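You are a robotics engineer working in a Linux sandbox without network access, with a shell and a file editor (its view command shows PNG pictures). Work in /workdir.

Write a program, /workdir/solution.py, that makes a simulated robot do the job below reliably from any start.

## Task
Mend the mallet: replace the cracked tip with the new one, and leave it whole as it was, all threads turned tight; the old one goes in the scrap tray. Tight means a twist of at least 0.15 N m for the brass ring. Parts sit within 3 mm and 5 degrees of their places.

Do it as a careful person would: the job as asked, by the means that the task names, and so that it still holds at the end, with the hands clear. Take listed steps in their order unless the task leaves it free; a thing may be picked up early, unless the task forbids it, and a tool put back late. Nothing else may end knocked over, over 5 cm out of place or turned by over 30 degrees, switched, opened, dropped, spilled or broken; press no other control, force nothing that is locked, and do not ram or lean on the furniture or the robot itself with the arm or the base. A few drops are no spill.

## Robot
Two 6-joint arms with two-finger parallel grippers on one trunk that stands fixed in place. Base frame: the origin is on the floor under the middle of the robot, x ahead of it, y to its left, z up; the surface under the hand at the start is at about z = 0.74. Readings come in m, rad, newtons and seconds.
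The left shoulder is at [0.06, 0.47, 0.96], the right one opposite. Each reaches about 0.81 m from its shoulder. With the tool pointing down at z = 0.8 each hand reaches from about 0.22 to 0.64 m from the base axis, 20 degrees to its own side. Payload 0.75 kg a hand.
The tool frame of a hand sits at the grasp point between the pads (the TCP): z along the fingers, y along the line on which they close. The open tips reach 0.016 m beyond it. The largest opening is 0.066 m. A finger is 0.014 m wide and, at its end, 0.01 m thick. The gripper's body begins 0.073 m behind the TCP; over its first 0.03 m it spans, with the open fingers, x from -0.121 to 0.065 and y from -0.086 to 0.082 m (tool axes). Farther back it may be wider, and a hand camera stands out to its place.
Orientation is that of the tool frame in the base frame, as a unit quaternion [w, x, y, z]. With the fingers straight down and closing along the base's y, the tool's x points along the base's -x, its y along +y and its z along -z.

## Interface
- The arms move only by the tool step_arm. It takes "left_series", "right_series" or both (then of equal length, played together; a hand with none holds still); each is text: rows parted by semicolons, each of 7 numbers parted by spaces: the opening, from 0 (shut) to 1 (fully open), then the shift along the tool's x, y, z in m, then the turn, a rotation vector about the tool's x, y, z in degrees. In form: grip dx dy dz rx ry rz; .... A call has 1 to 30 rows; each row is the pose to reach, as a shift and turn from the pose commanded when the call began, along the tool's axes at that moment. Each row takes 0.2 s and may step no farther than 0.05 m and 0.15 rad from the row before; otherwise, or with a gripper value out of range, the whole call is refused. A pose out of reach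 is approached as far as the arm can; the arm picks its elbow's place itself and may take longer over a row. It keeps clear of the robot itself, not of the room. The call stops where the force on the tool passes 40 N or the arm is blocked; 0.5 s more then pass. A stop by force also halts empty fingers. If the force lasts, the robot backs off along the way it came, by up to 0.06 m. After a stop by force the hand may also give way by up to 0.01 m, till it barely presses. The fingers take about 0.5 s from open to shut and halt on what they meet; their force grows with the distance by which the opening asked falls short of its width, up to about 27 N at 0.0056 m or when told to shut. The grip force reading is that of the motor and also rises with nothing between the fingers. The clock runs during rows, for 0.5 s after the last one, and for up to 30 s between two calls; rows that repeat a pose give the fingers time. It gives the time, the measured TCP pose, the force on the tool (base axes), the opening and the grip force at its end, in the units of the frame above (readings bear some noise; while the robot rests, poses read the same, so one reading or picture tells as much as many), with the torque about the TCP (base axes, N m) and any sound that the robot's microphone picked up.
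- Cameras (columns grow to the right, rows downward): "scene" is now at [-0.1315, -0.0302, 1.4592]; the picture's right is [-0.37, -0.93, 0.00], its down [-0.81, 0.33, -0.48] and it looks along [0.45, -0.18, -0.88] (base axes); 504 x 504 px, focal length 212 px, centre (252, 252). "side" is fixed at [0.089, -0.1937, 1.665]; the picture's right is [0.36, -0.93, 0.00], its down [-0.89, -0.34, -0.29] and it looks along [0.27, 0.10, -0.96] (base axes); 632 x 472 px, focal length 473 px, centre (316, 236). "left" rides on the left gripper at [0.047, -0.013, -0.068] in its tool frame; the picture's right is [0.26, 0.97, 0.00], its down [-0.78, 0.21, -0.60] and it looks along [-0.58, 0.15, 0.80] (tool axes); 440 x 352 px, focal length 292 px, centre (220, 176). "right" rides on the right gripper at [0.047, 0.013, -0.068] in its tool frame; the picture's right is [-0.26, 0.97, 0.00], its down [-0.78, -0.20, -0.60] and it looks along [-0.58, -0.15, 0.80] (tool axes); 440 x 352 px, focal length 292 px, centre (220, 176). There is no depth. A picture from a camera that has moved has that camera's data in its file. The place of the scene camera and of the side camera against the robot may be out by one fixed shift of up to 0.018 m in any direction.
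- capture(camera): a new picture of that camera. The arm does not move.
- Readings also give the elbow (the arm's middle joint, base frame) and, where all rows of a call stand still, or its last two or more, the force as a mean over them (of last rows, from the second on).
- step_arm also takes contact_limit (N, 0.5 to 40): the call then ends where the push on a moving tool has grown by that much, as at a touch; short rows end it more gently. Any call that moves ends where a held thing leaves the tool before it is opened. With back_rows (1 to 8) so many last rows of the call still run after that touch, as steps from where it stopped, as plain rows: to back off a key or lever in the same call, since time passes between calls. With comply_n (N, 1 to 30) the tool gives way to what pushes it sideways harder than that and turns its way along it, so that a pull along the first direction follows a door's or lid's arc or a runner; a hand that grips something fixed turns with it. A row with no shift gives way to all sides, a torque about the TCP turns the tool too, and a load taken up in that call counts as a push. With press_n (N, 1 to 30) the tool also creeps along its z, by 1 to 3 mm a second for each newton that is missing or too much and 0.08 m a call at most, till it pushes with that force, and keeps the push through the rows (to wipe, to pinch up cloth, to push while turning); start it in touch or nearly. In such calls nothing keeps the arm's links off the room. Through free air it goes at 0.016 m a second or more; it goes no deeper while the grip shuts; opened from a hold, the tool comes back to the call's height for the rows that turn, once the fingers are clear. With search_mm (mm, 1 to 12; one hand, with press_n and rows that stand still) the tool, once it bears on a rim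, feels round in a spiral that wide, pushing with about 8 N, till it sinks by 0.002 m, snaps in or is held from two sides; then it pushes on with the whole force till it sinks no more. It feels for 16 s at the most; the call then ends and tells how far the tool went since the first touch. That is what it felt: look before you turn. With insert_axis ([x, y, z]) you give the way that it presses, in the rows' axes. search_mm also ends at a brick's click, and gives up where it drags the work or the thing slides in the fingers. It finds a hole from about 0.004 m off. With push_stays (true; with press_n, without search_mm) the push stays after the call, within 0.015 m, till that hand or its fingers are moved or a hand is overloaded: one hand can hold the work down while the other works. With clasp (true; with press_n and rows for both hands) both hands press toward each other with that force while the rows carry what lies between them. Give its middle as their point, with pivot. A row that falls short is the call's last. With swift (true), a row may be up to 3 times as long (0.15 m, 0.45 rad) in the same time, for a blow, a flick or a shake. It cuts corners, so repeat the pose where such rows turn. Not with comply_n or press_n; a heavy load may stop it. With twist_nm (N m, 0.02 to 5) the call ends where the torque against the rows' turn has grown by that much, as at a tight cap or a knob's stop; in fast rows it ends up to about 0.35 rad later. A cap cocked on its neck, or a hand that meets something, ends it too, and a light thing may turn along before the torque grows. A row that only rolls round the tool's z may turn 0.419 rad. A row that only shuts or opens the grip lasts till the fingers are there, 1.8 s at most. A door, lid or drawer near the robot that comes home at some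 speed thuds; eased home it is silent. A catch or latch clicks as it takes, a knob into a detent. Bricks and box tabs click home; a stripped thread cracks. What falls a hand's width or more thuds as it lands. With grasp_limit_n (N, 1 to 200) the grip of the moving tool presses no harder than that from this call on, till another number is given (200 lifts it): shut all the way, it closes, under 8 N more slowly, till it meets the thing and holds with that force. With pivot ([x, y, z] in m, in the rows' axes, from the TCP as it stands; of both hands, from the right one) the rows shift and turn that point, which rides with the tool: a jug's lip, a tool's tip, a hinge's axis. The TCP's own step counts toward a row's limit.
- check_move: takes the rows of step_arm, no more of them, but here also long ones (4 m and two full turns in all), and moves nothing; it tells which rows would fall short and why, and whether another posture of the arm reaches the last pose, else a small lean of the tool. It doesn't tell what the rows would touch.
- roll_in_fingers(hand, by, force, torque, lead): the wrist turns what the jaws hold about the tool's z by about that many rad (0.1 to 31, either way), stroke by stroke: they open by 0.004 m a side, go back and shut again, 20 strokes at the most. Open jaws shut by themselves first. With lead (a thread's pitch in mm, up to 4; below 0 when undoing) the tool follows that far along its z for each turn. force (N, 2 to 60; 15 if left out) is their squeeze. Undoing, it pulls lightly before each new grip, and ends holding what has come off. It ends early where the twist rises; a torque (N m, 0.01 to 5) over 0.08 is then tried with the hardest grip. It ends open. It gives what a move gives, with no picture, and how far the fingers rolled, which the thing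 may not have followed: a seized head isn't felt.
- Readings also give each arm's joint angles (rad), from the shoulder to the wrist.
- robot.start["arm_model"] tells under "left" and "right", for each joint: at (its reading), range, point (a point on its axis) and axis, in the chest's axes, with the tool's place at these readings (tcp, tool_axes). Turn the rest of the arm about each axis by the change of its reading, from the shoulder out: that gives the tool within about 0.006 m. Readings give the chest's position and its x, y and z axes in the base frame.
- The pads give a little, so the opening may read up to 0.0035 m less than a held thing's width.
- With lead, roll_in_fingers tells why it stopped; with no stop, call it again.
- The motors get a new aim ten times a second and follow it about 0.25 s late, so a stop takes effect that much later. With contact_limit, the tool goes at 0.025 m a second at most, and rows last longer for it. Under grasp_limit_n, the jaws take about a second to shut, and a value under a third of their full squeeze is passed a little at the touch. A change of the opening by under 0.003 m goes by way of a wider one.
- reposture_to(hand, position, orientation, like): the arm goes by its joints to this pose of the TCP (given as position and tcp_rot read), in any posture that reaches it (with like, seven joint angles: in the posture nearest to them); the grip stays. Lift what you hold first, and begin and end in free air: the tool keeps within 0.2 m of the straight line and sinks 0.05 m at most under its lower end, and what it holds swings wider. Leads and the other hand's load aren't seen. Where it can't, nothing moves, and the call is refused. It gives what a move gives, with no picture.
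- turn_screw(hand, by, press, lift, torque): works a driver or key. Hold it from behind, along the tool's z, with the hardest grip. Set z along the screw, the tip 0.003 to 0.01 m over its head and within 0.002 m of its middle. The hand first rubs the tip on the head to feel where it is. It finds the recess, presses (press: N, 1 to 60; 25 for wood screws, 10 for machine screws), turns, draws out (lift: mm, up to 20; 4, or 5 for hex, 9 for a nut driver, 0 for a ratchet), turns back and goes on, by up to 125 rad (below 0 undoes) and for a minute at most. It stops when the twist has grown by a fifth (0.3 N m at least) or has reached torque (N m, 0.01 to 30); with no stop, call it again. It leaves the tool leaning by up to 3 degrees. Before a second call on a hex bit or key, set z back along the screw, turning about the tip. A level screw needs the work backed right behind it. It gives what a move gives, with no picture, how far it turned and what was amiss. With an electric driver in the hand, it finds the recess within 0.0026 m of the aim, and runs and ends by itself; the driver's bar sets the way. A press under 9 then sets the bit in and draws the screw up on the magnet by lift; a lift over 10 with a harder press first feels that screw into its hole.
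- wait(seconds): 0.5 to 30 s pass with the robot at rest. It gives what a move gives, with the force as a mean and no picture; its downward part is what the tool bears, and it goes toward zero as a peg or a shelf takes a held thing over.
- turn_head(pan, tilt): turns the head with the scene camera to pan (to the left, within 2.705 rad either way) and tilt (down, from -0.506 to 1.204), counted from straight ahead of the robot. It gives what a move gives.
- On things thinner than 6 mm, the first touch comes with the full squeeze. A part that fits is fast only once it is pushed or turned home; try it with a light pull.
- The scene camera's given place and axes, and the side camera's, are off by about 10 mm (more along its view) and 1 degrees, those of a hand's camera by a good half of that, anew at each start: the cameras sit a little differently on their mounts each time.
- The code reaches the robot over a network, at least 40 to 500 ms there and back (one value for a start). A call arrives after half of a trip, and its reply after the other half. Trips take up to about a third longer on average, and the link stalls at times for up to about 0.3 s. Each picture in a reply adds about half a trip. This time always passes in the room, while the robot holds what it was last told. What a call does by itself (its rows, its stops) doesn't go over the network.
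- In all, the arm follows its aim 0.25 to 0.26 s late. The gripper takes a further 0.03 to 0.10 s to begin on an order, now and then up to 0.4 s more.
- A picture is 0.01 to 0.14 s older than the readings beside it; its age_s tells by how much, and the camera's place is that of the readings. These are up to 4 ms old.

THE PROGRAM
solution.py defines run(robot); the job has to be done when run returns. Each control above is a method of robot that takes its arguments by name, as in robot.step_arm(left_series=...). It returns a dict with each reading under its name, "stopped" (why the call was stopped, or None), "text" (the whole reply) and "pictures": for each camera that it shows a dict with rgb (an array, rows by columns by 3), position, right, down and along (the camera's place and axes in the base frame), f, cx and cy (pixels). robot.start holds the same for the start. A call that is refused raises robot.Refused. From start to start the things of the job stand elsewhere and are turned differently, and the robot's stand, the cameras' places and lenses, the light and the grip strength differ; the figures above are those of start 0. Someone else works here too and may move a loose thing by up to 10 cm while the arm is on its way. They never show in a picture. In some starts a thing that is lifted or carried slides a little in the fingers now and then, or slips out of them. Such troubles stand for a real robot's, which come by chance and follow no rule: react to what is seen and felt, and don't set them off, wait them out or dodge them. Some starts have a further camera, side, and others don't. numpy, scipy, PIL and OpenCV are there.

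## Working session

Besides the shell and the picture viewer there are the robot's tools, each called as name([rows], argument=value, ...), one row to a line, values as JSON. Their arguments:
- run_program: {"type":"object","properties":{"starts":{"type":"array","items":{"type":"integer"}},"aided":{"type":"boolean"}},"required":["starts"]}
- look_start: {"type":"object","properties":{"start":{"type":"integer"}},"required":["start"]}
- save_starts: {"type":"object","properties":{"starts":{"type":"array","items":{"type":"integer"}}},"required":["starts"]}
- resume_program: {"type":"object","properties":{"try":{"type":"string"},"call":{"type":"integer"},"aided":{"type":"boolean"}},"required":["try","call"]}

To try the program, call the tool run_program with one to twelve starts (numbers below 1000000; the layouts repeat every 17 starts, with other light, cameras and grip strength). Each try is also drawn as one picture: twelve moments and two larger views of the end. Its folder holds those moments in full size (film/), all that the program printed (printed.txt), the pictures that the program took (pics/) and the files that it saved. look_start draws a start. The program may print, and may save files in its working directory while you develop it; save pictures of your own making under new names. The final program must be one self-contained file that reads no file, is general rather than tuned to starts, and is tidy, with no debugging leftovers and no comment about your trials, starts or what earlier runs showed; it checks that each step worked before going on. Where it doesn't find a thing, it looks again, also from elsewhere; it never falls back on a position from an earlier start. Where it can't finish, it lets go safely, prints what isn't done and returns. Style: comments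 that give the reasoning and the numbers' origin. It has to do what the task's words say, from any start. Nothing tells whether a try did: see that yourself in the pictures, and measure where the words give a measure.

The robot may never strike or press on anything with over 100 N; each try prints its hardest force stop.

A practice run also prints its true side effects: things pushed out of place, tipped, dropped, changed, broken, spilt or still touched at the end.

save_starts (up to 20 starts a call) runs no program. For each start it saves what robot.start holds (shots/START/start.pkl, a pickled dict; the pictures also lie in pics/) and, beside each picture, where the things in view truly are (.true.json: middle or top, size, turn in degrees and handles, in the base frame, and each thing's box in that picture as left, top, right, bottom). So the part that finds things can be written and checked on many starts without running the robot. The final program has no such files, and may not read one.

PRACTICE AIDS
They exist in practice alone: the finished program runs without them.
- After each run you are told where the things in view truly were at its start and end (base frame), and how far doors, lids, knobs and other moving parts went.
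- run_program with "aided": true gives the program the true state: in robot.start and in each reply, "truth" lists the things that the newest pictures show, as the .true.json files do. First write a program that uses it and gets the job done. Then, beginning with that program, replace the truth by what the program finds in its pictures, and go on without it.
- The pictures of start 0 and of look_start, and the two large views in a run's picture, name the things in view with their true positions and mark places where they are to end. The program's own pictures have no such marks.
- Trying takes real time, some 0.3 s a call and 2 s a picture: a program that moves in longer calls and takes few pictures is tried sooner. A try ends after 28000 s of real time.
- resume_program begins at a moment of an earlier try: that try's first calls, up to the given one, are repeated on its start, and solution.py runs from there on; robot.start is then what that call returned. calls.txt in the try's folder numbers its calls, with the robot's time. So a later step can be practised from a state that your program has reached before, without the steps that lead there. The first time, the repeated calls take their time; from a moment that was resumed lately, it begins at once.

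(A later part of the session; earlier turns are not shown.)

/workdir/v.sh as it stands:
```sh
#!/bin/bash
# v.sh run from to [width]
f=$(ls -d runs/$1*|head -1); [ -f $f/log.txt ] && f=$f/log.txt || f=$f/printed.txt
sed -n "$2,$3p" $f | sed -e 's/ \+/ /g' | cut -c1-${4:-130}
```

```bash
cd /workdir; grep -H DROP runs/023_*/log.txt | cut -c10-90 | tr '\n' ';'; echo; n=$(grep -n "DROP new" runs/023_start304/log.txt | head -1 | cut -d: -f1); ./v.sh 023_start304 $n $((n+62)) 190 | grep -v "look#\|settle\| sight "; echo;  n=$(grep -n "DROP brass" runs/023_start302/log.txt | head -1 | cut -d: -f1); ./v.sh 023_start302 $((n-4)) $((n+44)) 230
```

```text
start216/log.txt:DROP brass ring <1.7 67.0 92.3 t0>;start216/log.txt:DROP new tip <-0.5 2.6 95.4 t3>;start217/log.txt:DROP cracked tip <-94.2 11.5 152.0 t1>;start217/log.txt:DROP new tip <82.0 -94.1 91.1 t3>;start217/log.txt:DROP brass ring <-74.3 -44.3 87.3 t0>;start300/log.txt:DROP brass ring <100.6 72.4 89.3 t0>;start300/log.txt:DROP cracked tip <-109.8 11.3 155.8 t17>;start301/log.txt:DROP brass ring <1.8 88.3 89.3 t0>;start301/log.txt:DROP cracked tip <-115.7 -33.7 150.8 t1>;start301/log.txt:DROP new tip <-28.1 -82.4 14.5 t2>;start301/log.txt:DROP brass ring <1.1 63.7 88.0 t0>;start302/log.txt:DROP brass ring <-1.0 -1.3 62.9 t0>;start302/log.txt:DROP cracked tip <-60.3 14.6 126.8 t0>;start302/log.txt:DROP new tip <75.3 -95.5 45.7 t2>;start302/log.txt:DROP brass ring <0.8 -2.0 81.9 t0>;start303/log.txt:DROP brass ring <79.3 69.5 34.2 t0>;start303/log.txt:DROP cracked tip <-51.7 -10.3 151.5 t11>;start303/log.txt:DROP new tip <14.7 -76.2 29.9 t2>;start304/log.txt:DROP brass ring <-52.1 -44.5 92.2 t0>;start304/log.txt:DROP cracked tip <-0.8 -1.7 92.3 t0>;start304/log.txt:DROP new tip <-131.8 -50.7 14.0 t100>;start305/log.txt:DROP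 brass ring <-41.3 -12.5 89.7 t1>;start305/log.txt:DROP new tip <57.8 60.3 61.0 t0>;start305/log.txt:DROP brass ring <-102.2 -17.1 102.3 t137>;
DROP new tip <-131.8 -50.7 14.0 t100>
 409 let_go -> EXC Setback('the left arm was stopped: dropped new tip') ## brass [-52 -46 7] t0 | crack [-83 47 16] t0 | tip [-117 -50 11] t100 | scrap [-84 43 11] t0 | malle [86 0 29] t0 | 
 409 put_down (-120 -50 0) [1.7453,-1.7453] -> EXC Setback('the left arm was stopped: dropped new tip') 
 409 seat_new_tip -> EXC Setback('the left arm was stopped: dropped new tip') ## brass [-52 -46 7] t0 | crack [-83 47 16] t0 | tip [-117 -50 11] t100 | scrap [-84 43 11] t0 | malle [86 0 29]
Setback: the left arm was stopped: dropped new tip.
 fits new t 0.62/0.94 new t 0.34/0.80 new t 0.27/0.75 new t 0.20/0.86 new t 0.25/0.78 new t 0.31/0.67 new t 0.34/0.59 new t 0.29/0.82 new t 1.00/0.98 held <12.7 0.1 8.8 t77> moved [-3.6 2.0]
 fits new t 0.93/0.94 held <12.7 0.2 8.7 t77> moved [ 0.0 -0.1] 
 426 lower <-119.6 -50.3 22.7 t177> -> -0.0009 
 431 let_go -> None ## brass [-52 -46 7] t0 | crack [-83 47 16] t0 | tip [-119 -49 11] t100 | scrap [-84 43 11] t0 | malle [86 0 29] t0 | board [0.43, -0.021] -90.0
 431 put_down (-120 -50 0) [1.7453,-1.7453] -> None 
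 431 recover -> None 
 fits brass 0.20/0.15/0.14 reces 0.86 crack 0.39/0.60/0.10 new t 0.24/0.04/0.00 => [recess,<-1.1 -0.4 58.0 t0>] ## brass [-52 -46 7] t0 | crack [-83 47 16] t0 | tip [-119 -49 11] t100 | scra
 455 confirm new tip <-129.9 -48.9 12.3 t100> -> <-130.1 -48.6 11.4 t98> 
 fits new t 0.89/0.95/0.98 new t 0.88/0.96/0.97 new t 0.88/0.95/0.97
 455 find new tip -> <-130.1 -48.6 11.4 t98> 
 455 plan new tip <-130.1 -48.6 11.4 t98> (0 0 53) [0.0000] [left,right] -> [None,None] 
 455 pick new tip (0 0 53) [0.0000] -> False ## brass [-52 -46 7] t0 | crack [-83 47 16] t0 | tip [-119 -49 11] t100 | scrap [-84 43 11] t0 | malle [86 0 29] t0 | board [0.43, -0.021] -90.0
 455 plan new tip <-130.1 -48.6 11.4 t98> (-120 -50 0) [1.7453,-1.7453] [left,right] -> [left,<-113.2 -48.8 18.6 t180>] 
 fits new t 0.94/0.98 <-129.4 -48.8 11.1 t98>
 fits new t 0.84/0.99 <-129.2 -49.1 11.3 t99>
 472 pick new tip (-120 -50 0) [1.7453,-1.7453] -> True ## brass [-52 -46 7] t0 | crack [-83 47 16] t0 | tip [-118 -48 27] t100 | scrap [-84 43 11] t0 | malle [86 0 29] t0 | board [0.43, -0.
 fits new t 1.00/0.96 held <16.8 0.3 6.3 t79> moved [ 0.2 -0.7] 
 478 lower <-115.1 -50.3 19.9 t179> -> -0.0014 
 483 let_go -> None ## brass [-52 -46 7] t0 | crack [-83 47 16] t0 | tip [-122 -51 11] t100 | scrap [-84 43 11] t0 | malle [86 0 29] t0 | board [0.43, -0.021] -90.0
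 483 put_down (-120 -50 0) [1.7453,-1.7453] -> None 
 494 confirm new tip <-132.0 -50.0 12.0 t100> -> <-133.4 -50.5 11.7 t97> 
 fits new t 0.79/0.95/0.97 new t 0.94/0.95/0.97 new t 0.93/0.95/0.97
 494 find new tip -> <-133.4 -50.5 11.7 t97> 
 494 plan new tip <-133.4 -50.5 11.7 t97> (0 0 53) [0.0000] [left,right] -> [None,None] 
 494 pick new tip (0 0 53) [0.0000] -> False ## brass [-52 -46 7] t0 | crack [-83 47 16] t0 | tip [-122 -51 11] t100 | scrap [-84 43 11] t0 | malle [86 0 29] t0 | board [0.43, -0.021] -90.0
 494 plan new tip <-133.4 -50.5 11.7 t97> (-120 -50 0) [1.7453,-1.7453] [left,right] -> [left,<-116.3 -50.8 19.2 t180>] 
 fits new t 0.78/0.97 <-133.1 -50.6 11.8 t97>
 fits new t 0.90/0.98 <-132.8 -50.6 12.0 t99>
 512 pick new tip (-120 -50 0) [1.7453,-1.7453] -> True ## brass [-52 -46 7] t0 | crack [-83 47 16] t0 | tip [-121 -50 27] t100 | scrap [-84 43 11] t0 | malle [86 0 29] t0 | board [0.43, -0.
 fits new t 1.00/0.95 held <16.4 0.2 7.1 t78> moved [-0.2 -0.2] 
 519 lower <-115.6 -50.3 20.9 t178> -> -0.0013 
 524 let_go -> None ## brass [-52 -46 7] t0 | crack [-83 47 16] t0 | tip [-119 -49 11] t100 | scrap [-84 43 11] t0 | malle [86 0 29] t0 | board [0.43, -0.021] -90.0
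 524 put_down (-120 -50 0) [1.7453,-1.7453] -> None 

 148 settle <0.2 -0.2 68.0 t180> [0.4 0.9 0.4] 5s bias [ 0.0 0.5 -0.3]
 150 grip_ring 0.0542 2.8000 -> <0.2 -0.2 54.0 t0> ## brass [ 0 0 61] t0 | crack [ 0 0 65] t0 | tip [ 78 -97 12] t0 | scrap [-84 21 11] t0 | malle [87 0 29] t0 | board [0.43, -0.02] -90.0
 159 roll -5.60 -> -2.79 twist 0.10 z 72.6 w 35.8
 162 ring_is_free -> True 
DROP brass ring <-1.0 -1.3 62.9 t0>
 164 take_ring_off -> EXC Setback('the left arm was stopped: dropped brass ring') ## brass [ 0 0 61] t0 | crack [ 0 0 65] t0 | tip [ 78 -97 12] t0 | scrap [-84 21 11] t0 | malle [87 0 29] t0 | board [0.43, -0.02] -90.0
Setback: the left arm was stopped: dropped brass ring.
 172 look#12 <-6.6 -18.6 142.0 t180> 1.00 [-0.2 1.0 0.5] [ 0.1 -0.1 0.1] 
 172 recover -> None 
 176 look#13 <1.8 -0.5 105.3 t179> 1.00 [ 0.0 -0.0 -0.0] [ 0.0 0.0 -0.0] 
 181 look#14 <-0.5 -0.3 106.9 t180> 0.87 [-0.1 0.2 0.0] [ 0.0 -0.0 0.0] 
 fits brass 0.94/0.66/0.68 reces 0.41 crack 0.53/0.66/0.66 new t 0.33/0.29/0.32 => [brass ring,<-0.3 0.1 54.4 t0>] ## brass [ 0 0 61] t0 | crack [ 0 0 65] t0 | tip [ 78 -97 12] t0 | scrap [-84 21 11] t0 | malle [87 0 29] t0 | boar
 187 look#15 <0.1 -0.0 78.8 t180> 0.99 [ 0.2 0.7 -0.4] [0.0 0.0 0.1] 
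 fits brass 0.94/0.67 <-0.3 -0.2 54.7 t0>
 193 settle <-0.3 -0.2 68.7 t180> [ 0.2 0.5 -0.5] 7s bias [0.3 0.3 0.3]
 195 grip_ring 0.0544 2.8000 -> <-0.3 -0.2 54.7 t0> ## brass [ 0 0 62] t1 | crack [ 1 0 66] t1 | tip [ 78 -97 12] t0 | scrap [-84 21 11] t0 | malle [87 0 31] t1 | board [0.43, -0.02] -90.0
 STOP stopped in row 13 (left hand): the held thing left the tool; the commanded pose is now the measured one
 198 roll -5.60 -> 1.30 twist -0.10 z 70.2 w 0.0
 199 take_ring_off -> EXC Setback('the fingers closed to 0 mm, not on the brass ring') ## brass [ 2 -6 64] t7 | crack [ 3 -6 67] t7 | tip [ 77 -96 12] t0 | scrap [-86 21 11] t0 | malle [88 0 30] t7 | board [0.428, -0.031] -90.0
Setback: the fingers closed to 0 mm, not on the brass ring.
 206 look#16 <-19.9 -4.3 140.4 t180> 0.51 [-0.4 0.4 0.1] [-0.0 0.0 0.0] UNTIED
 206 look#17 <-31.0 -1.3 140.3 t180> 0.97 [-11.1 3.0 -0.1] [ 0.1 0.0 -0.5] 
 206 recover -> None 
 210 look#18 <0.2 -0.6 109.8 t180> 0.90 [-0.2 -0.2 0.1] [0.0 0.1 0.0] 
 215 look#19 <1.5 -0.7 103.9 t179> 0.99 [-0.1 0.3 0.2] [-0.0 -0.0 0.1] 
 fits brass 0.96/0.66/0.68 reces 0.34 crack 0.51/0.70/0.66 new t 0.43/0.28/0.29 => [brass ring,<0.6 0.3 54.3 t0>] ## brass [ 1 0 61] t0 | crack [ 1 0 65] t0 | tip [ 77 -96 12] t0 | scrap [-86 21 11] t0 | malle [88 1 29] t0 | board
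 228 look#20 <0.5 -0.5 79.4 t180> 0.98 [ 0.3 -0.1 0.0] [ 0.1 0.0 -0.0] 
 fits brass 0.93/0.67 <0.6 -0.3 54.5 t0>
 229 settle <0.6 -0.3 68.5 t180> [0.6 0.2 0.5] 2s bias [ 0.5 0.7 -3.8]
 231 grip_ring 0.0543 2.8000 -> <0.6 -0.3 54.5 t0> ## brass [ 1 1 62] t0 | crack [ 1 1 65] t0 | tip [ 77 -96 12] t0 | scrap [-86 21 11] t0 | malle [88 1 29] t0 | board [0.428, -0.031] -90.0
 STOP stopped in row 12 (left hand): the held thing left the tool; the commanded pose is now the measured one
 234 roll -5.60 -> 1.48 twist -0.11 z 69.2 w 0.2
 235 take_ring_off -> EXC Setback('the fingers closed to 0 mm, not on the brass ring') ## brass [ 2 -4 62] t6 | crack [ 2 -5 66] t6 | tip [ 75 -97 12] t0 | scrap [-87 23 11] t0 | malle [88 -1 29] t6 | board [0.425, -0.038] -89.0
Setback: the fingers closed to 0 mm, not on the brass ring.
 242 look#21 <-21.3 -4.7 141.3 t180> 0.00 [-0.5 0.4 -0.3] [-0.0 0.1 0.0] UNTIED
 242 look#22 <-28.5 -0.2 141.7 t180> 0.99 [-7.2 4.5 0.4] [ 0.1 -0.0 -0.3] 
 242 recover -> None 
 246 look#23 <0.5 0.4 112.4 t180> 0.94 [-0.5 0.0 0.1] [0.0 0.0 0.0] 
 251 look#24 <0.8 0.1 108.3 t180> 0.99 [ 0.1 0.1 -0.0] [0.0 0.0 0.0] 
 fits brass 0.84/0.66/0.68 reces 0.33 crack 0.33/0.62/0.60 new t 0.36/0.27/0.29 => [brass ring,<0.4 0.1 54.4 t0>] ## brass [ 1 1 61] t0 | crack [ 1 1 65] t0 | tip [ 75 -97 12] t0 | scrap [-87 23 11] t0 | malle [88 0 29] t0 | board
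 256 look#25 <0.9 0.7 79.0 t180> 0.98 [0.1 0.5 0.2] [ 0.2 -0.1 0.1] 
 fits brass 0.92/0.67 <0.6 -0.2 54.8 t0>
 265 settle <0.6 -0.2 68.8 t180> [ 0.4 0.2 -1.3] 9s bias [-0.6 0.8 -2.5]
 266 grip_ring 0.0544 2.8000 -> <0.6 -0.2 54.8 t0> ## brass [ 1 1 62] t0 | crack [ 1 1 65] t0 | tip [ 75 -97 12] t0 | scrap [-87 23 11] t0 | malle [88 0 29] t0 | board [0.425, -0.038] -89.0
 276 roll -5.60 -> -2.79 twist 0.08 z 74.3 w 35.7
 278 ring_is_free -> True 
 281 look#26 <1.3 1.6 99.8 t180> 0.96 [ 1.0 1.0 -0.5] [ 0.1 -0.1 -0.0] 
 fits brass 0.88/0.82 held <-0.8 0.1 12.6 t179> moved [-2.1 -0.7] 
 288 look#27 <-119.1 -68.6 45.7 t179> 1.00 [ 1.9 1.2 -0.6] [-0.1 0.0 -0.1] 
```

```bash
cd /workdir; ls; wc -l src/*.py; cat build.sh; cat src/p1.py
```

```text
build.sh
dev
log.txt
pics
runs
shots
solution.py
src
start0
summ.py
tmp
v.sh
  198 src/p1.py
  357 src/p2.py
  248 src/p3.py
  719 src/p4.py
 1522 total
#!/bin/bash
cd /workdir; cat src/p1.py src/p2.py src/p3.py src/p4.py > solution.py
[ -n "$1" ] && cat dev/hook.py >> solution.py
[ "$1" = drop ] && cat dev/drop.py >> solution.py
python3 -c "exec(open('solution.py').read())"
"""Mend the mallet: unscrew the brass ring, put the cracked tip in the scrap tray, seat the new
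tip and screw the ring tight over it.

The arms' readings are off by millimetres and degrees, and the parts fit within about 1 mm. So the
hand camera is tied to the fingers and to the work board by fitting their outlines, and all work
is planned in the board's frame: origin on the board under the mallet's head, x along the handle,
z up. Sizes are those of the things themselves, measured by their outlines in the hand camera.
"""
import itertools
from contextlib import suppress
from dataclasses import dataclass, replace
from functools import partial

import cv2
import numpy as np
from scipy.spatial.transform import Rotation

MM = 0.001
DEG = np.pi / 180
UP = np.array([0.0, 0.0, 1.0])


class Setback(Exception):
    """A step did not work out; the job goes on from what a new look shows."""


# ------------------------------------------------------------------------------------ geometry

def turn(vector):
    return cv2.Rodrigues(np.asarray(vector, float))[0]


def turn_of(matrix):
    return Rotation.from_matrix(matrix[:3, :3]).as_rotvec()


def pose(place=(0, 0, 0), axes=np.eye(3)):
    T = np.eye(4)
    T[:3, :3], T[:3, 3] = axes, place
    return T


def inverse(T):
    return pose(-T[:3, :3].T @ T[:3, 3], T[:3, :3].T)


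def apply(T, points):
    return np.asarray(points, float) @ T[:3, :3].T + T[:3, 3]


def unit(vectors):
    return vectors / (np.linalg.norm(vectors, axis=-1, keepdims=True) + 1e-12)


def wrapped(angle):
    return (angle + np.pi) % (2 * np.pi) - np.pi


def raised(T, by):
    return pose(T[:3, 3] + by * UP, T[:3, :3])


def nudged(T, step):
    """T shifted by step[:3] and turned about its own origin by step[3:], in the outer axes."""
    return pose(T[:3, 3] + step[:3], turn(step[3:]) @ T[:3, :3])


def step_to(goal, T):
    return np.r_[goal[:3, 3] - T[:3, 3], turn_of(goal[:3, :3] @ T[:3, :3].T)]


def tilt_of(T):
    return np.arccos(np.clip(T[2, 2], -1, 1))


def spread(shift, angle, axes=np.eye(3)):
    """Covariance of a step, from its deviations in mm and degrees along the given axes."""
    deviations = np.r_[np.broadcast_to(shift, 3) * MM, np.broadcast_to(angle, 3) * DEG]
    root = np.kron(np.eye(2), axes) * deviations
    return root @ root.T


def box(x, y, z):
    return MM * np.array(list(itertools.product(x, y, z)), float)


def lathe(*profile):
    """Corners of a convex solid turned about z, from (radius, height) pairs in mm."""
    a = np.arange(48) * 2 * np.pi / 48
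    return MM * np.vstack([np.c_[r * np.cos(a), r * np.sin(a), np.full(48, z)] for r, z in profile])


# ------------------------------------------------------------------------------- the things (mm)

TABLE_Z = 0.74                                  # from the task
BOARD = box((-170, 250), (-110, 150), (0,))     # its white top
BOARD_THICKNESS = 8 * MM
BLOCK = box((-30, 30), (-30, 30), (0, 16))      # the mallet's head stands loose in it
REST = [box((131.7, 155.8), y, (0, z)) for y, z in
        (((-21.9, 21.9), 20), ((10.5, 21.9), 41.3), ((-21.9, -10.5), 41.3))]
HEAD = lathe((15.8, 16), (15.3, 48), (13, 58))
HANDLE = [lathe(*piece)[:, [2, 0, 1]] + 30.2 * MM * UP for piece in
          (((6.8, 15), (6.8, 60)), ((6.8, 60), (9.35, 120)), ((9.35, 120), (9.35, 183)))]
STUD_TOP = 58 * MM      # the threaded stud on the head
TIP_SEATED = 53 * MM    # heights of the parts' undersides on the mallet
RING_TIGHT = 50 * MM
RING_FREE = 54.7 * MM   # three turns of thread higher
PITCH = 1.5 * MM
TRAY_FLOOR = 4 * MM


@dataclass(frozen=True, eq=False)
class Part:
    """A loose thing. Its frame lies in the middle of its underside, z along its axis."""
    name: str
    colour: str
    solids: tuple           # convex pieces
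    rests: tuple            # (tilt, heading) in degrees of the ways it can lie on a flat
    bore: tuple = ()        # circles that bound the view through its hole
    width: float = 0.0      # across its waist, where it is gripped
    waist: float = 0.0      # height of that place
    face: tuple = ()        # rim of its flat top, if that shows as an edge inside its outline

    @property
    def corners(self):
        return np.vstack(self.solids)

    @property
    def middle(self):
        return self.corners[:, 2].max() / 2 * UP

    def resting(self, tilt, heading, spot):
        """Its pose when it rests on a flat with its middle over the spot."""
        axes = turn(heading * UP) @ turn([0, tilt, 0])
        return pose([*(spot - axes @ self.middle)[:2], spot[2] - (self.corners @ axes[2]).min()], axes)


# A tip is a spigot, a flange and a body; the fingers end 3 mm above its flange. They cover the
# ring's whole height where there is room for that.
TIP_SOLIDS = (lathe((7.5, 0), (7.5, 5)), lathe((12, 4.7), (12, 8)), lathe((9.5, 8), (9.5, 22.5), (8.4, 24)))
TIP_FACE = lathe((8.15, 24))
TIP_RESTS = ((0, 0), (180, 0), *((100, heading) for heading in range(0, 360, 30)))
NEW_TIP = Part('new tip', 'gold', TIP_SOLIDS, TIP_RESTS, (), 19 * MM, 17.5 * MM, (TIP_FACE,))
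OLD_TIP = replace(NEW_TIP, name='cracked tip', colour='grey')
RING = Part('brass ring', 'gold', (lathe((18.35, 0), (18.35, 11.6), (16.3, 14)),),
            ((0, 0), (180, 0), *((90, heading) for heading in range(0, 360, 30))),
            (lathe((13.3, 0)), lathe((10, 11)), lathe((10, 14))), 36 * MM, 4.5 * MM)
RING_ON = replace(RING, bore=())        # on the mallet, a tip fills its bore
TRAY = Part('scrap tray', 'red',
            (np.vstack([lathe((6, 0), (8.5, 21)) + corner for corner in box((-34.2, 34.2), (-34.2, 34.2), (0,))]),),
            tuple((0, heading) for heading in range(0, 90, 15)))
TRAY_WALLS = [box(x, y, (0, 22)) for side in ((-43, -39), (39, 43)) for x, y in ((side, (-43, 43)), ((-43, 43), side))]
RECESS = Part('recess', 'dark', (lathe((8.2, 0)),), ())     # in the stud's top, for the spigot

# Three edges of the finger on the tool's +y side (back, end, front), with y from its pad.
FINGER_EDGES = MM * np.array([[[15.69, 17.5, -20.0], [8.25, 2.32, 16.0]],
                              [[8.0, -0.26, 16.2], [-1.5, 0.02, 16.05]],
                              [[-1.51, -0.02, 16.0], [-14.38, 3.52, -20.0]]])
FINGER = np.vstack([box((-2, 8.5), (0, 3), (16,)), box((-27, 23), (6.5, 33), (-55,))])
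PAD_END = box((-7, 7), (0,), (16,))
PAD_DEPTH = 9.5 * MM    # the tool's z at a gripped waist: 6.5 mm short of the fingers' ends
FULL_OPENING = 66 * MM
DECK = box((-300, 190), (-600, 600), (-500, -125))      # the robot's own, from its chest


def both_fingers(points, opening):
    return [(points + [0, opening / 2, 0]) * [1, side, 1] for side in (1, -1)]


def hand_points(opening):
    """Points on the fingers and on the gripper's body, with the sizes that the task gives."""
    end, root = box((-7, 9), (0, 10), (16,)), box((-27, 25), (5, 35), (-60,))
    finger = np.vstack([end + (root - end) * share for share in np.linspace(0, 1, 9)])
    body = box(np.linspace(-121, 65, 11), np.linspace(-86, 86, 9), (-73, -103))
    camera = box((30, 47, 65), (-30, 0, 30), (-60,))
    return np.vstack(both_fingers(finger, opening)), np.vstack([body, camera])


def pointing_down(place, heading, lean=0.0):
    """A tool pose whose camera looks along the heading; a positive lean tips the fingers that way."""
    return pose(place, turn(heading * UP) @ turn([0, -lean, 0]) @ np.diag([-1.0, 1, -1]))


class Prism:
    """An upright obstacle: the smallest rectangle round some corners, as high as the highest."""

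    def __init__(self, corners):
        self.centre, size, angle = cv2.minAreaRect(corners[:, :2].astype(np.float32))
        self.half, self.axes, self.top = np.array(size) / 2, turn(angle * DEG * UP)[:2, :2], corners[:, 2].max()

    def beside(self, points):
        over = np.abs((points[..., :2] - self.centre) @ self.axes) - self.half
        return np.linalg.norm(np.maximum(over, 0), axis=-1) + np.minimum(over.max(-1), 0)

    def distance(self, points):
        return np.maximum(self.beside(points), points[..., 2] - self.top)
```

```bash
cd /workdir; cat src/p2.py
```

```text
# -------------------------------------------------------------------------------------- vision

class Picture:
    """A camera picture, balanced on its white, with the colour measures that tell things apart."""

    def __init__(self, data):
        rgb = data['rgb'].astype(np.float32)
        self.size = np.array(rgb.shape[1::-1])
        self.f = data['f']
        self.centre = np.array([data['cx'], data['cy']]) - 0.5
        u, _, vt = np.linalg.svd(np.c_[data['right'], data['down'], data['along']])
        self.told = pose(data['position'], u @ vt)      # the camera's pose by the readings
        self.camera = None                              # its pose on the board, once known

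        # The brightest pale area is the board: it gives the colour cast and the exposure.
        soft = cv2.GaussianBlur(rgb, (0, 0), 1.5)
        red, blue = soft[..., 0], soft[..., 2]
        pale = (blue > 0.6 * np.percentile(blue, 99)) & (blue > 0.78 * red) & (soft.max(2) < 250)
        if pale.sum() < 200:
            pale = blue >= np.percentile(blue, 97)
        white = np.maximum(np.median(soft[pale], 0), 1)
        rgb /= white
        r, g, b = cv2.split(rgb)
        self.light = (r + g + b) / 3
        self.dark = (soft / white).max(2) < 0.36
        # Each measure is high on its own colour and falls toward all that lies around it. Blue
        # is about 0.65 of green in wood and 0.25 in brass; green is 0.35 of red in the tray.
        self.measure = {'wood': r - b, 'gold': g - 1.6 * b, 'red': r - 1.6 * g,
                        'grey': -np.minimum(r + np.abs(r - b), 0.9), 'dark': -self.light, 'any': rgb}
        glare = (3 * g - 2 * r - 1.25 * b > 0.1) & (r - b > 0.3)        # on brass it is lemon
        self.mask = {'gold': (g - 2 * b > 0.02) & (g > 0.55 * r) | glare, 'red': r - 1.8 * g > 0.04,
                     'grey': r + 2 * np.abs(r - b) < 0.62, 'drab': (b > 0.7 * r) & (r < 0.8)}
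        # Colours that a part may also show, though other things do too: brass mirrors the wood.
        self.loose_mask = {'gold': (r - b > 0.25 * r + 0.03) & (g > 0.5 * r), 'red': r - 1.4 * g > 0.02,
                           'grey': r + 2 * np.abs(r - b) < 0.8}
        self.hidden = np.zeros(rgb.shape[:2], bool)     # what the fingers cover

    def project(self, points):
        """Pixels of points given in the camera's frame."""
        return self.centre + self.f * points[..., :2] / np.maximum(points[..., 2:], 1e-3)

    def pixels(self, points):
        """Pixels of points given in the board's frame."""
        return self.project(apply(inverse(self.camera), points))

    def on_level(self, pixel, height):
        """The point of the board's frame at this height that the pixel shows."""
        ray = self.camera[:3, :3] @ np.r_[(pixel - self.centre) / self.f, 1]
        return self.camera[:3, 3] + ray * (height - self.camera[2, 3]) / min(ray[2], -0.05)

    def inside(self, pixels, margin=3):
        return ((pixels >= margin) & (pixels <= self.size - 1 - margin)).all(-1)

    def at(self, image, pixels):
        index = np.clip(np.rint(pixels), 0, self.size - 1).astype(int)
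        return image[index[..., 1], index[..., 0]]

    def cover(self, points):
        """Mask of the convex solid with these corners in the camera's frame."""
        image = np.zeros(self.hidden.shape, np.uint8)
        if points[:, 2].min() > 5 * MM:
            hull = cv2.convexHull(np.clip(self.project(points), -2e4, 2e4).astype(np.float32))
            cv2.fillConvexPoly(image, np.rint(hull * 16).astype(np.int32), 1, shift=4)
        return image > 0

    def edges_near(self, colour, pixels, normals, reach):
        """Along each normal, the nearest strong fall of a colour measure, and whether there is one."""
        if not len(pixels):
            return pixels, np.zeros(0, bool)
        t = np.arange(-reach - 2.5, reach + 2.6, 0.5)
        profile = 0
        for aside in (-1, 0, 1):
            line = (pixels + aside * normals[:, ::-1] * [1, -1])[:, None] + t[:, None] * normals[:, None]
            profile += cv2.remap(self.measure[colour], line.astype(np.float32), None, cv2.INTER_LINEAR,
                                 borderMode=cv2.BORDER_REPLICATE) / 3
        fall, t = profile[:, :-4] - profile[:, 4:], t[2:-2]
        if fall.ndim == 3:
            fall = np.linalg.norm(fall, axis=2)
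        peak = np.zeros(fall.shape, bool)
        peak[:, 1:-1] = (fall[:, 1:-1] >= fall[:, :-2]) & (fall[:, 1:-1] > fall[:, 2:])
        # A fall under 0.05 is grain; beyond 0.2, nearness counts for more than strength.
        merit = (peak & (fall > 0.05)) * (np.minimum(fall, 0.2) + 0.2 * fall) * np.exp(-0.5 * (t / reach) ** 2)
        best = np.clip(merit.argmax(1), 1, len(t) - 2)
        a, b, c = (fall[np.arange(len(best)), best + k] for k in (-1, 0, 1))
        offset = t[best] + 0.25 * np.clip((a - c) / np.minimum(a - 2 * b + c, -1e-9), -1, 1)
        return pixels + offset[:, None] * normals, merit.max(1) > 0


def grown(mask, by):
    return cv2.dilate(mask.astype(np.uint8), np.ones((2 * by + 1, 2 * by + 1))) > 0


class Hull:
    """The outline of a convex solid in a picture, sampled every 4 pixels or closer."""

    def __init__(self, picture, to_camera, corners):
        seen = apply(to_camera, corners)
        flat = picture.project(seen)
        order = cv2.convexHull(flat.astype(np.float32), returnPoints=False)[:, 0]
        self.starts, depth, corners = flat[order], seen[order, 2], corners[order]
        sides = np.roll(self.starts, -1, 0) - self.starts
        self.outward = unit(sides)[:, ::-1] * [1, -1]
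        ends = np.r_[0, np.cumsum(np.linalg.norm(sides, axis=1))]
        count = int(np.clip(ends[-1] / 4, 32, 250)) if seen[:, 2].min() > 10 * MM else 0
        along = (np.arange(count) + 0.5) * ends[-1] / max(count, 1)
        i = np.searchsorted(ends, along) - 1
        j = (i + 1) % len(order)
        u = (along - ends[i]) / (ends[i + 1] - ends[i])
        u = (u * depth[i] / (u * depth[i] + (1 - u) * depth[j]))[:, None]       # undo the perspective
        self.points, self.normals = corners[i] * (1 - u) + corners[j] * u, self.outward[i]
        self.pixels = picture.project(apply(to_camera, self.points))

    def distance(self, pixels):
        """How far outside the outline the pixels lie."""
        return (pixels @ self.outward.T - (self.starts * self.outward).sum(1)).max(1)


def silhouette(picture, to_camera, solids, bore=()):
    """Points on the joint outline of the solids and of the view through the bore, and its normals."""
    found = []
    for pieces, side in ((solids, 1), (bore, -1)):
        hulls = [Hull(picture, to_camera, piece) for piece in pieces]
        for hull in hulls:
            free = np.ones(len(hull.points), bool)
            for other in hulls:
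                if other is not hull and len(other.points):
                    free &= side * other.distance(hull.pixels) > 0
            found.append((hull.points[free], side * hull.normals[free]))
    return [np.vstack(column) for column in zip(*found)]


def line_edges(picture, to_camera, lines, count):
    """Points along straight edges, and normals to the left of each as the picture shows it."""
    share = np.linspace(0.03, 0.97, count)[:, None]
    points = np.vstack([a + share * (b - a) for a, b in lines])
    ahead = points + np.repeat([1e-4 * unit(b - a) for a, b in lines], count, 0)
    way = picture.project(apply(to_camera, ahead)) - picture.project(apply(to_camera, points))
    return points, unit(way)[:, ::-1] * [1, -1]


def fit_outline(outlines, to_camera, prior, reaches, step=np.zeros(6)):
    """Find the step that lays model outlines on the edges in one or more pictures.

    An outline is (picture, colour inside it, edges, hidden). edges(T) gives the model's points and
    their normals when T takes the model to the camera, which to_camera(picture, step) does.
    The search for edges narrows by the given reaches in pixels. Returns the step, its covariance
    and the share of the points in view that lie within a pixel of an edge.
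    """
    for reach in reaches:
        matches, in_view = [], 0
        for picture, colour, edges, hidden in outlines:
            if colour == 'any' and reach > 6:       # too many edges of any kind lie that near
                continue
            T = to_camera(picture, step)
            points, normals = edges(T)
            seen = apply(T, points)
            pixels = picture.project(seen)
            clear = (seen[:, 2] > 20 * MM) & picture.inside(pixels) & ~picture.at(hidden, pixels)
            points, normals = points[clear], normals[clear]
            # Colour is more blurred than brightness, so the last round takes any contrast.
            targets, found = picture.edges_near(colour if reach >= 2 else 'any', pixels[clear], normals, reach)
            matches.append((picture, points[found], normals[found], targets[found]))
            in_view += clear.sum()

        def misfit(x):
            return np.concatenate([((picture.project(apply(to_camera(picture, x), points)) - targets) * normals).sum(1)
                                   for picture, points, normals, targets in matches])

        for _ in range(4):
            r = misfit(step)
            J = np.stack([(misfit(step + 1e-6 * e) - r) / 1e-6 for e in np.eye(6)], 1)
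            # Far matches are strays and lose their weight; neighbours err alike, hence the 4.
            weight = 1 / (1 + (3 * r / reach) ** 2) ** 2 / (reach / 3) ** 2 / 4
            covariance = np.linalg.inv(J.T @ (weight[:, None] * J) + np.linalg.inv(prior))
            step = step - covariance @ (J.T @ (weight * r) + np.linalg.solve(prior, step))
    return step, covariance, (np.abs(misfit(step)) < 1).sum() / max(in_view, 30)


def board_edges(picture, to_camera):
    """Where wood meets white: the board's rim, the block, the rest and the handle."""
    rim = line_edges(picture, to_camera, [(BOARD[a], BOARD[b]) for a, b in ((0, 2), (2, 3), (3, 1), (1, 0))], 60)
    wood = silhouette(picture, to_camera, [BLOCK, *REST, *HANDLE])
    return [np.vstack(column) for column in zip(rim, wood)]


def fit_board(picture, holder, mount, prior, rough=False):
    """Correct the pose of what holds the camera by the board in the picture."""
    def to_camera(_, step):
        return inverse(nudged(holder, step) @ mount)

    step = np.zeros(6)
    hidden = grown(picture.hidden | picture.dark | picture.mask['gold'] | picture.mask['red'], 4)
    if rough:
        # The readings may be off by 6 degrees and 2 cm: slide and turn the outline over the picture.
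        wood = cv2.GaussianBlur(np.clip(picture.measure['wood'], 0, 0.25), (0, 0), 3)
        slides = np.array(list(itertools.product(np.arange(-69, 70, 3.0), repeat=2)))
        camera, best = holder @ mount, -np.inf
        for roll in np.arange(-6, 7, 3) * DEG:
            T = inverse(camera @ pose(axes=turn(roll * UP)))
            points, normals = board_edges(picture, T)
            pixels = picture.project(apply(T, points)) + slides[:, None]
            fall = picture.at(wood, pixels - 5 * normals) - picture.at(wood, pixels + 5 * normals)
            scores = (fall * picture.inside(pixels) * ~picture.at(hidden, pixels)).sum(1)
            if scores.max() > best:
                best, (right, down) = scores.max(), slides[scores.argmax()] / picture.f
                step = step_to(inverse(T) @ pose(axes=turn([down, -right, 0])) @ inverse(mount), holder)
    hidden = hidden | picture.cover(apply(to_camera(picture, step), HEAD * [1.15, 1.15, 1]))
    return fit_outline([(picture, 'wood', lambda T: board_edges(picture, T), hidden)], to_camera, prior,
                       (16, 12, 8, 6, 4, 2.5) if rough else (8, 4, 2.5), step)


def find_board(picture):
    """The board's pose in the base frame from a far picture, or None. Sets the picture's camera."""
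    cell, half = 5 * MM, 64     # a map of the table from above, 0.64 m of it under each trial
    picture.camera = picture.told
    x, y = np.meshgrid(np.arange(-0.2, 1.1, cell), np.arange(-0.9, 0.9, cell))
    pixels = picture.pixels(np.stack([x, y, np.full_like(x, TABLE_Z + BOARD_THICKNESS)], -1))
    whiteness = np.clip(1 - picture.measure['wood'] / 0.12, -1, 1) * ~picture.dark
    table = (picture.at(whiteness, pixels) * picture.inside(pixels)).astype(np.float32)
    grid = np.stack(np.meshgrid(*[np.arange(-half, half + 1) * cell] * 2), -1)
    centre, extent = BOARD.mean(0), np.ptp(BOARD, axis=0)[:2] / 2
    trials = []
    for heading in np.arange(0, 180, 3) * DEG:      # white inside, wood for 3 cm around
        outside = (np.abs(grid @ turn(heading * UP)[:2, :2]) - extent).max(-1)
        pattern = (outside < 0) - 2.0 * ((outside >= 0) & (outside < 30 * MM))
        _, score, _, (i, j) = cv2.minMaxLoc(cv2.matchTemplate(table, pattern.astype(np.float32), cv2.TM_CCORR))
        trials.append((score, heading, x[j + half, i + half], y[j + half, i + half]))
    fits = []
    for (_, heading, *place), flip in itertools.product(sorted(trials)[-3:], (0, np.pi)):
        board = pose([*place, TABLE_Z + BOARD_THICKNESS], turn((heading + flip) * UP)) @ pose(-centre)
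        camera = inverse(board) @ picture.told
        step, _, share = fit_board(picture, np.eye(4), camera, spread((20, 20, 10), (1, 1, 3)))
        fits.append((share, nudged(np.eye(4), step) @ camera))
    share, picture.camera = max(fits, key=lambda fit: fit[0])
    board = picture.told @ inverse(picture.camera)
    level = pose([*board[:2, 3], TABLE_Z + BOARD_THICKNESS], turn(np.arctan2(board[1, 0], board[0, 0]) * UP))
    return level if share > 0.5 else None


def fit_mount(told, views):
    """The hand camera's true pose in the tool frame from (picture, opening) pairs, or None."""
    def finger_edges(picture, opening):
        left, right = both_fingers(FINGER_EDGES, opening)
        return lambda T: line_edges(picture, T, [*left[:, ::-1], *right], 18)

    outlines = [(picture, 'dark', finger_edges(picture, opening), np.zeros_like(picture.dark)) for picture, opening in views]
    shifts = np.array(list(itertools.product(np.arange(-18, 19, 1.5) * MM, repeat=3)))
    scores = -40 * (shifts ** 2).sum(1)     # of equal fits, the one nearest the told place
    for picture, _, edges, _ in outlines:
        points, normals = edges(inverse(told))
        light = cv2.GaussianBlur(np.clip(picture.light, 0.25, 0.55), (0, 0), 2)
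        pixels = picture.project(apply(inverse(told), points[::3] - shifts[:, None]))
        scores += (picture.at(light, pixels + 4 * normals[::3]) - picture.at(light, pixels - 4 * normals[::3])).mean(1)
    step, _, share = fit_outline(outlines, lambda _, step: inverse(nudged(told, step)), spread(5, 0.5),
                                 (7, 4, 2.5, 2), np.r_[shifts[scores.argmax()], 0, 0, 0])
    return nudged(told, step) if share > 0.6 else None


def fit_part(part, pictures, guess, prior, reaches=(12, 6, 3, 1.5), face=False):
    """A part's pose on the board near a guess, and the share of its outline that was found."""
    middle = guess @ pose(part.middle)

    def placed(step):
        return nudged(middle, step) @ pose(-part.middle)

    outlines = []
    for picture in pictures:
        hidden = grown(picture.hidden, 2)
        outlines.append((picture, part.colour, partial(silhouette, picture, solids=part.solids, bore=part.bore), hidden))
        # A tip's outline alone hardly tells a pitch from a shift along the view; its face does.
        if face and part.face and unit(picture.camera[:3, 3] - guess[:3, 3]) @ guess[:3, 2] > 0.4:
            outlines.append((picture, 'any', partial(silhouette, picture, solids=part.face), hidden))
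    step, _, share = fit_outline(outlines, lambda picture, step: inverse(picture.camera) @ placed(step), prior, reaches)
    return placed(step), share


def likeness(part, picture, place, patch=None):
    """Overlap (0 to 1) of the part's silhouette at this pose with a patch of its colour."""
    T = inverse(picture.camera) @ place
    shape = np.any([picture.cover(apply(T, solid)) for solid in part.solids], 0)
    if patch is None:
        patch = picture.mask[part.colour] & grown(shape, 4)
    if part.bore:
        shape &= ~np.all([picture.cover(apply(T, circle)) for circle in part.bore], 0)
    coloured = shape & (patch | picture.loose_mask[part.colour]) & ~picture.hidden
    return coloured.sum() / max(((shape | patch) & ~picture.hidden).sum(), 1)


def sightings(part, picture, floor_at):
    """Poses near the board at which the part may rest, each with a score from 0 to 1, best first."""
    mask = (picture.mask[part.colour] & ~picture.hidden).astype(np.uint8)
    if part.colour == 'grey':       # parts it from the thin shadows that it touches
        mask = cv2.morphologyEx(mask, cv2.MORPH_OPEN, np.ones((5, 5)))
    count, labels, stats, centres = cv2.connectedComponentsWithStats(cv2.morphologyEx(mask, cv2.MORPH_CLOSE, np.ones((3, 3))))
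    size, board, found = np.ptp(part.corners, axis=0).mean(), Prism(BOARD), []
    for blob in range(1, count):
        patch, trials = (labels == blob) & (mask > 0), []
        # The patch's distance follows from the floor that it rests on.
        spots = [np.r_[picture.on_level(centres[blob], level + part.middle[2])[:2], level]
                 for level in (0.0, -BOARD_THICKNESS, TRAY_FLOOR, BLOCK[:, 2].max(), TIP_SEATED)]
        for spot in [spot for spot in spots if abs(floor_at(spot) - spot[2]) < MM] or spots[:1]:
            area = (size * picture.f / np.linalg.norm(spot + part.middle - picture.camera[:3, 3])) ** 2
            if board.beside(spot) < 0.12 and 0.2 < stats[blob, cv2.CC_STAT_AREA] / area < 2.5:
                for tilt, heading in part.rests:
                    place = part.resting(tilt * DEG, heading * DEG, spot)
                    trials.append((likeness(part, picture, place, patch) + 0.05 * (tilt == 0), place))
        fits = []
        for score, place in sorted(trials, key=lambda trial: -trial[0])[:3]:
            if score > 0.35:
                place, share = fit_part(part, [picture], place, spread((10, 10, 1), (1, 1, 20)))
                fits.append((likeness(part, picture, place, patch) * np.sqrt(share), place))
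        found += sorted(fits, key=lambda fit: -fit[0] - 0.05 * (tilt_of(fit[1]) < 10 * DEG))[:1]
    return sorted(found, key=lambda fit: -fit[0])


def best_fit(part, pictures, guesses, prior):
    """The score (0 to 1) and pose of the fit that explains all the pictures best."""
    fits = [fit_part(part, pictures, guess, prior) for guess in guesses]
    scores = [np.sqrt(share) * min(likeness(part, picture, place) for picture in pictures) for place, share in fits]
    return max(scores), fits[np.argmax(scores)][0]


def crossing(pictures, points):
    """The point nearest to the lines from each camera through its point."""
    origins = np.array([picture.camera[:3, 3] for picture in pictures])
    across = np.array([np.eye(3) - np.outer(ray, ray) for ray in unit(points - origins)])
    return np.linalg.lstsq(np.vstack(across), np.concatenate([A @ origin for A, origin in zip(across, origins)]), rcond=None)[0]


def fit_tumbled(part, pictures, middle, most_tilt=np.pi):
    """best_fit for a part that has fallen and may lean on something at any angle."""
    tilts = np.arange(10 * DEG, most_tilt, 20 * DEG)
    places = [pose(middle, turn(heading * UP) @ turn([0, tilt, 0])) @ pose(-part.middle)
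              for tilt in tilts for heading in np.arange(12) * 30 * DEG]
    places.sort(key=lambda place: -sum(likeness(part, picture, place) for picture in pictures))
    # Only the fit tells a part's top from its bottom, so each guess is also tried end over end.
    flips = [place @ pose(2 * part.middle, np.diag([1.0, -1, -1])) for place in places[:5]]
    return best_fit(part, pictures, places[:5] + [flip for flip in flips if tilt_of(flip) < most_tilt], spread(4, 15))


def top_of_stud(pictures):
    """What sits squarely on top of the mallet's stud and its pose, or None twice."""
    fits = [(0.5, None, None)]
    for part, height, highest in ((RING_ON, RING_TIGHT + 2 * MM, RING_FREE + 4 * MM), (RECESS, STUD_TOP, STUD_TOP + MM),
                                  (OLD_TIP, TIP_SEATED, TIP_SEATED + 2 * MM), (NEW_TIP, TIP_SEATED, TIP_SEATED + 2 * MM)):
        place, share = fit_part(part, pictures, pose(height * UP), spread((1.5, 1.5, 0.3 if part is RECESS else 3), 1.5))
        # The recess has no colour of its own, and a grey tip covers a third of the ring.
        alike = 0.8 if part is RECESS else max(likeness(part, picture, place) for picture in pictures)
        fits.append((share * min(alike / (0.65 if part is RING_ON else 1), 1), *((part, place) if place[2, 3] < highest else (None, None))))
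    return max(fits, key=lambda fit: fit[0])[1:]


def shows_new_tip(pictures):
    """Whether a picture has gold where a seated tip has its face."""
    faces = [picture.cover(apply(inverse(picture.camera), TIP_FACE + TIP_SEATED * UP)) for picture in pictures]
    return any(picture.mask['gold'][face].sum() > 0.6 * face.sum() for picture, face in zip(pictures, faces))
```

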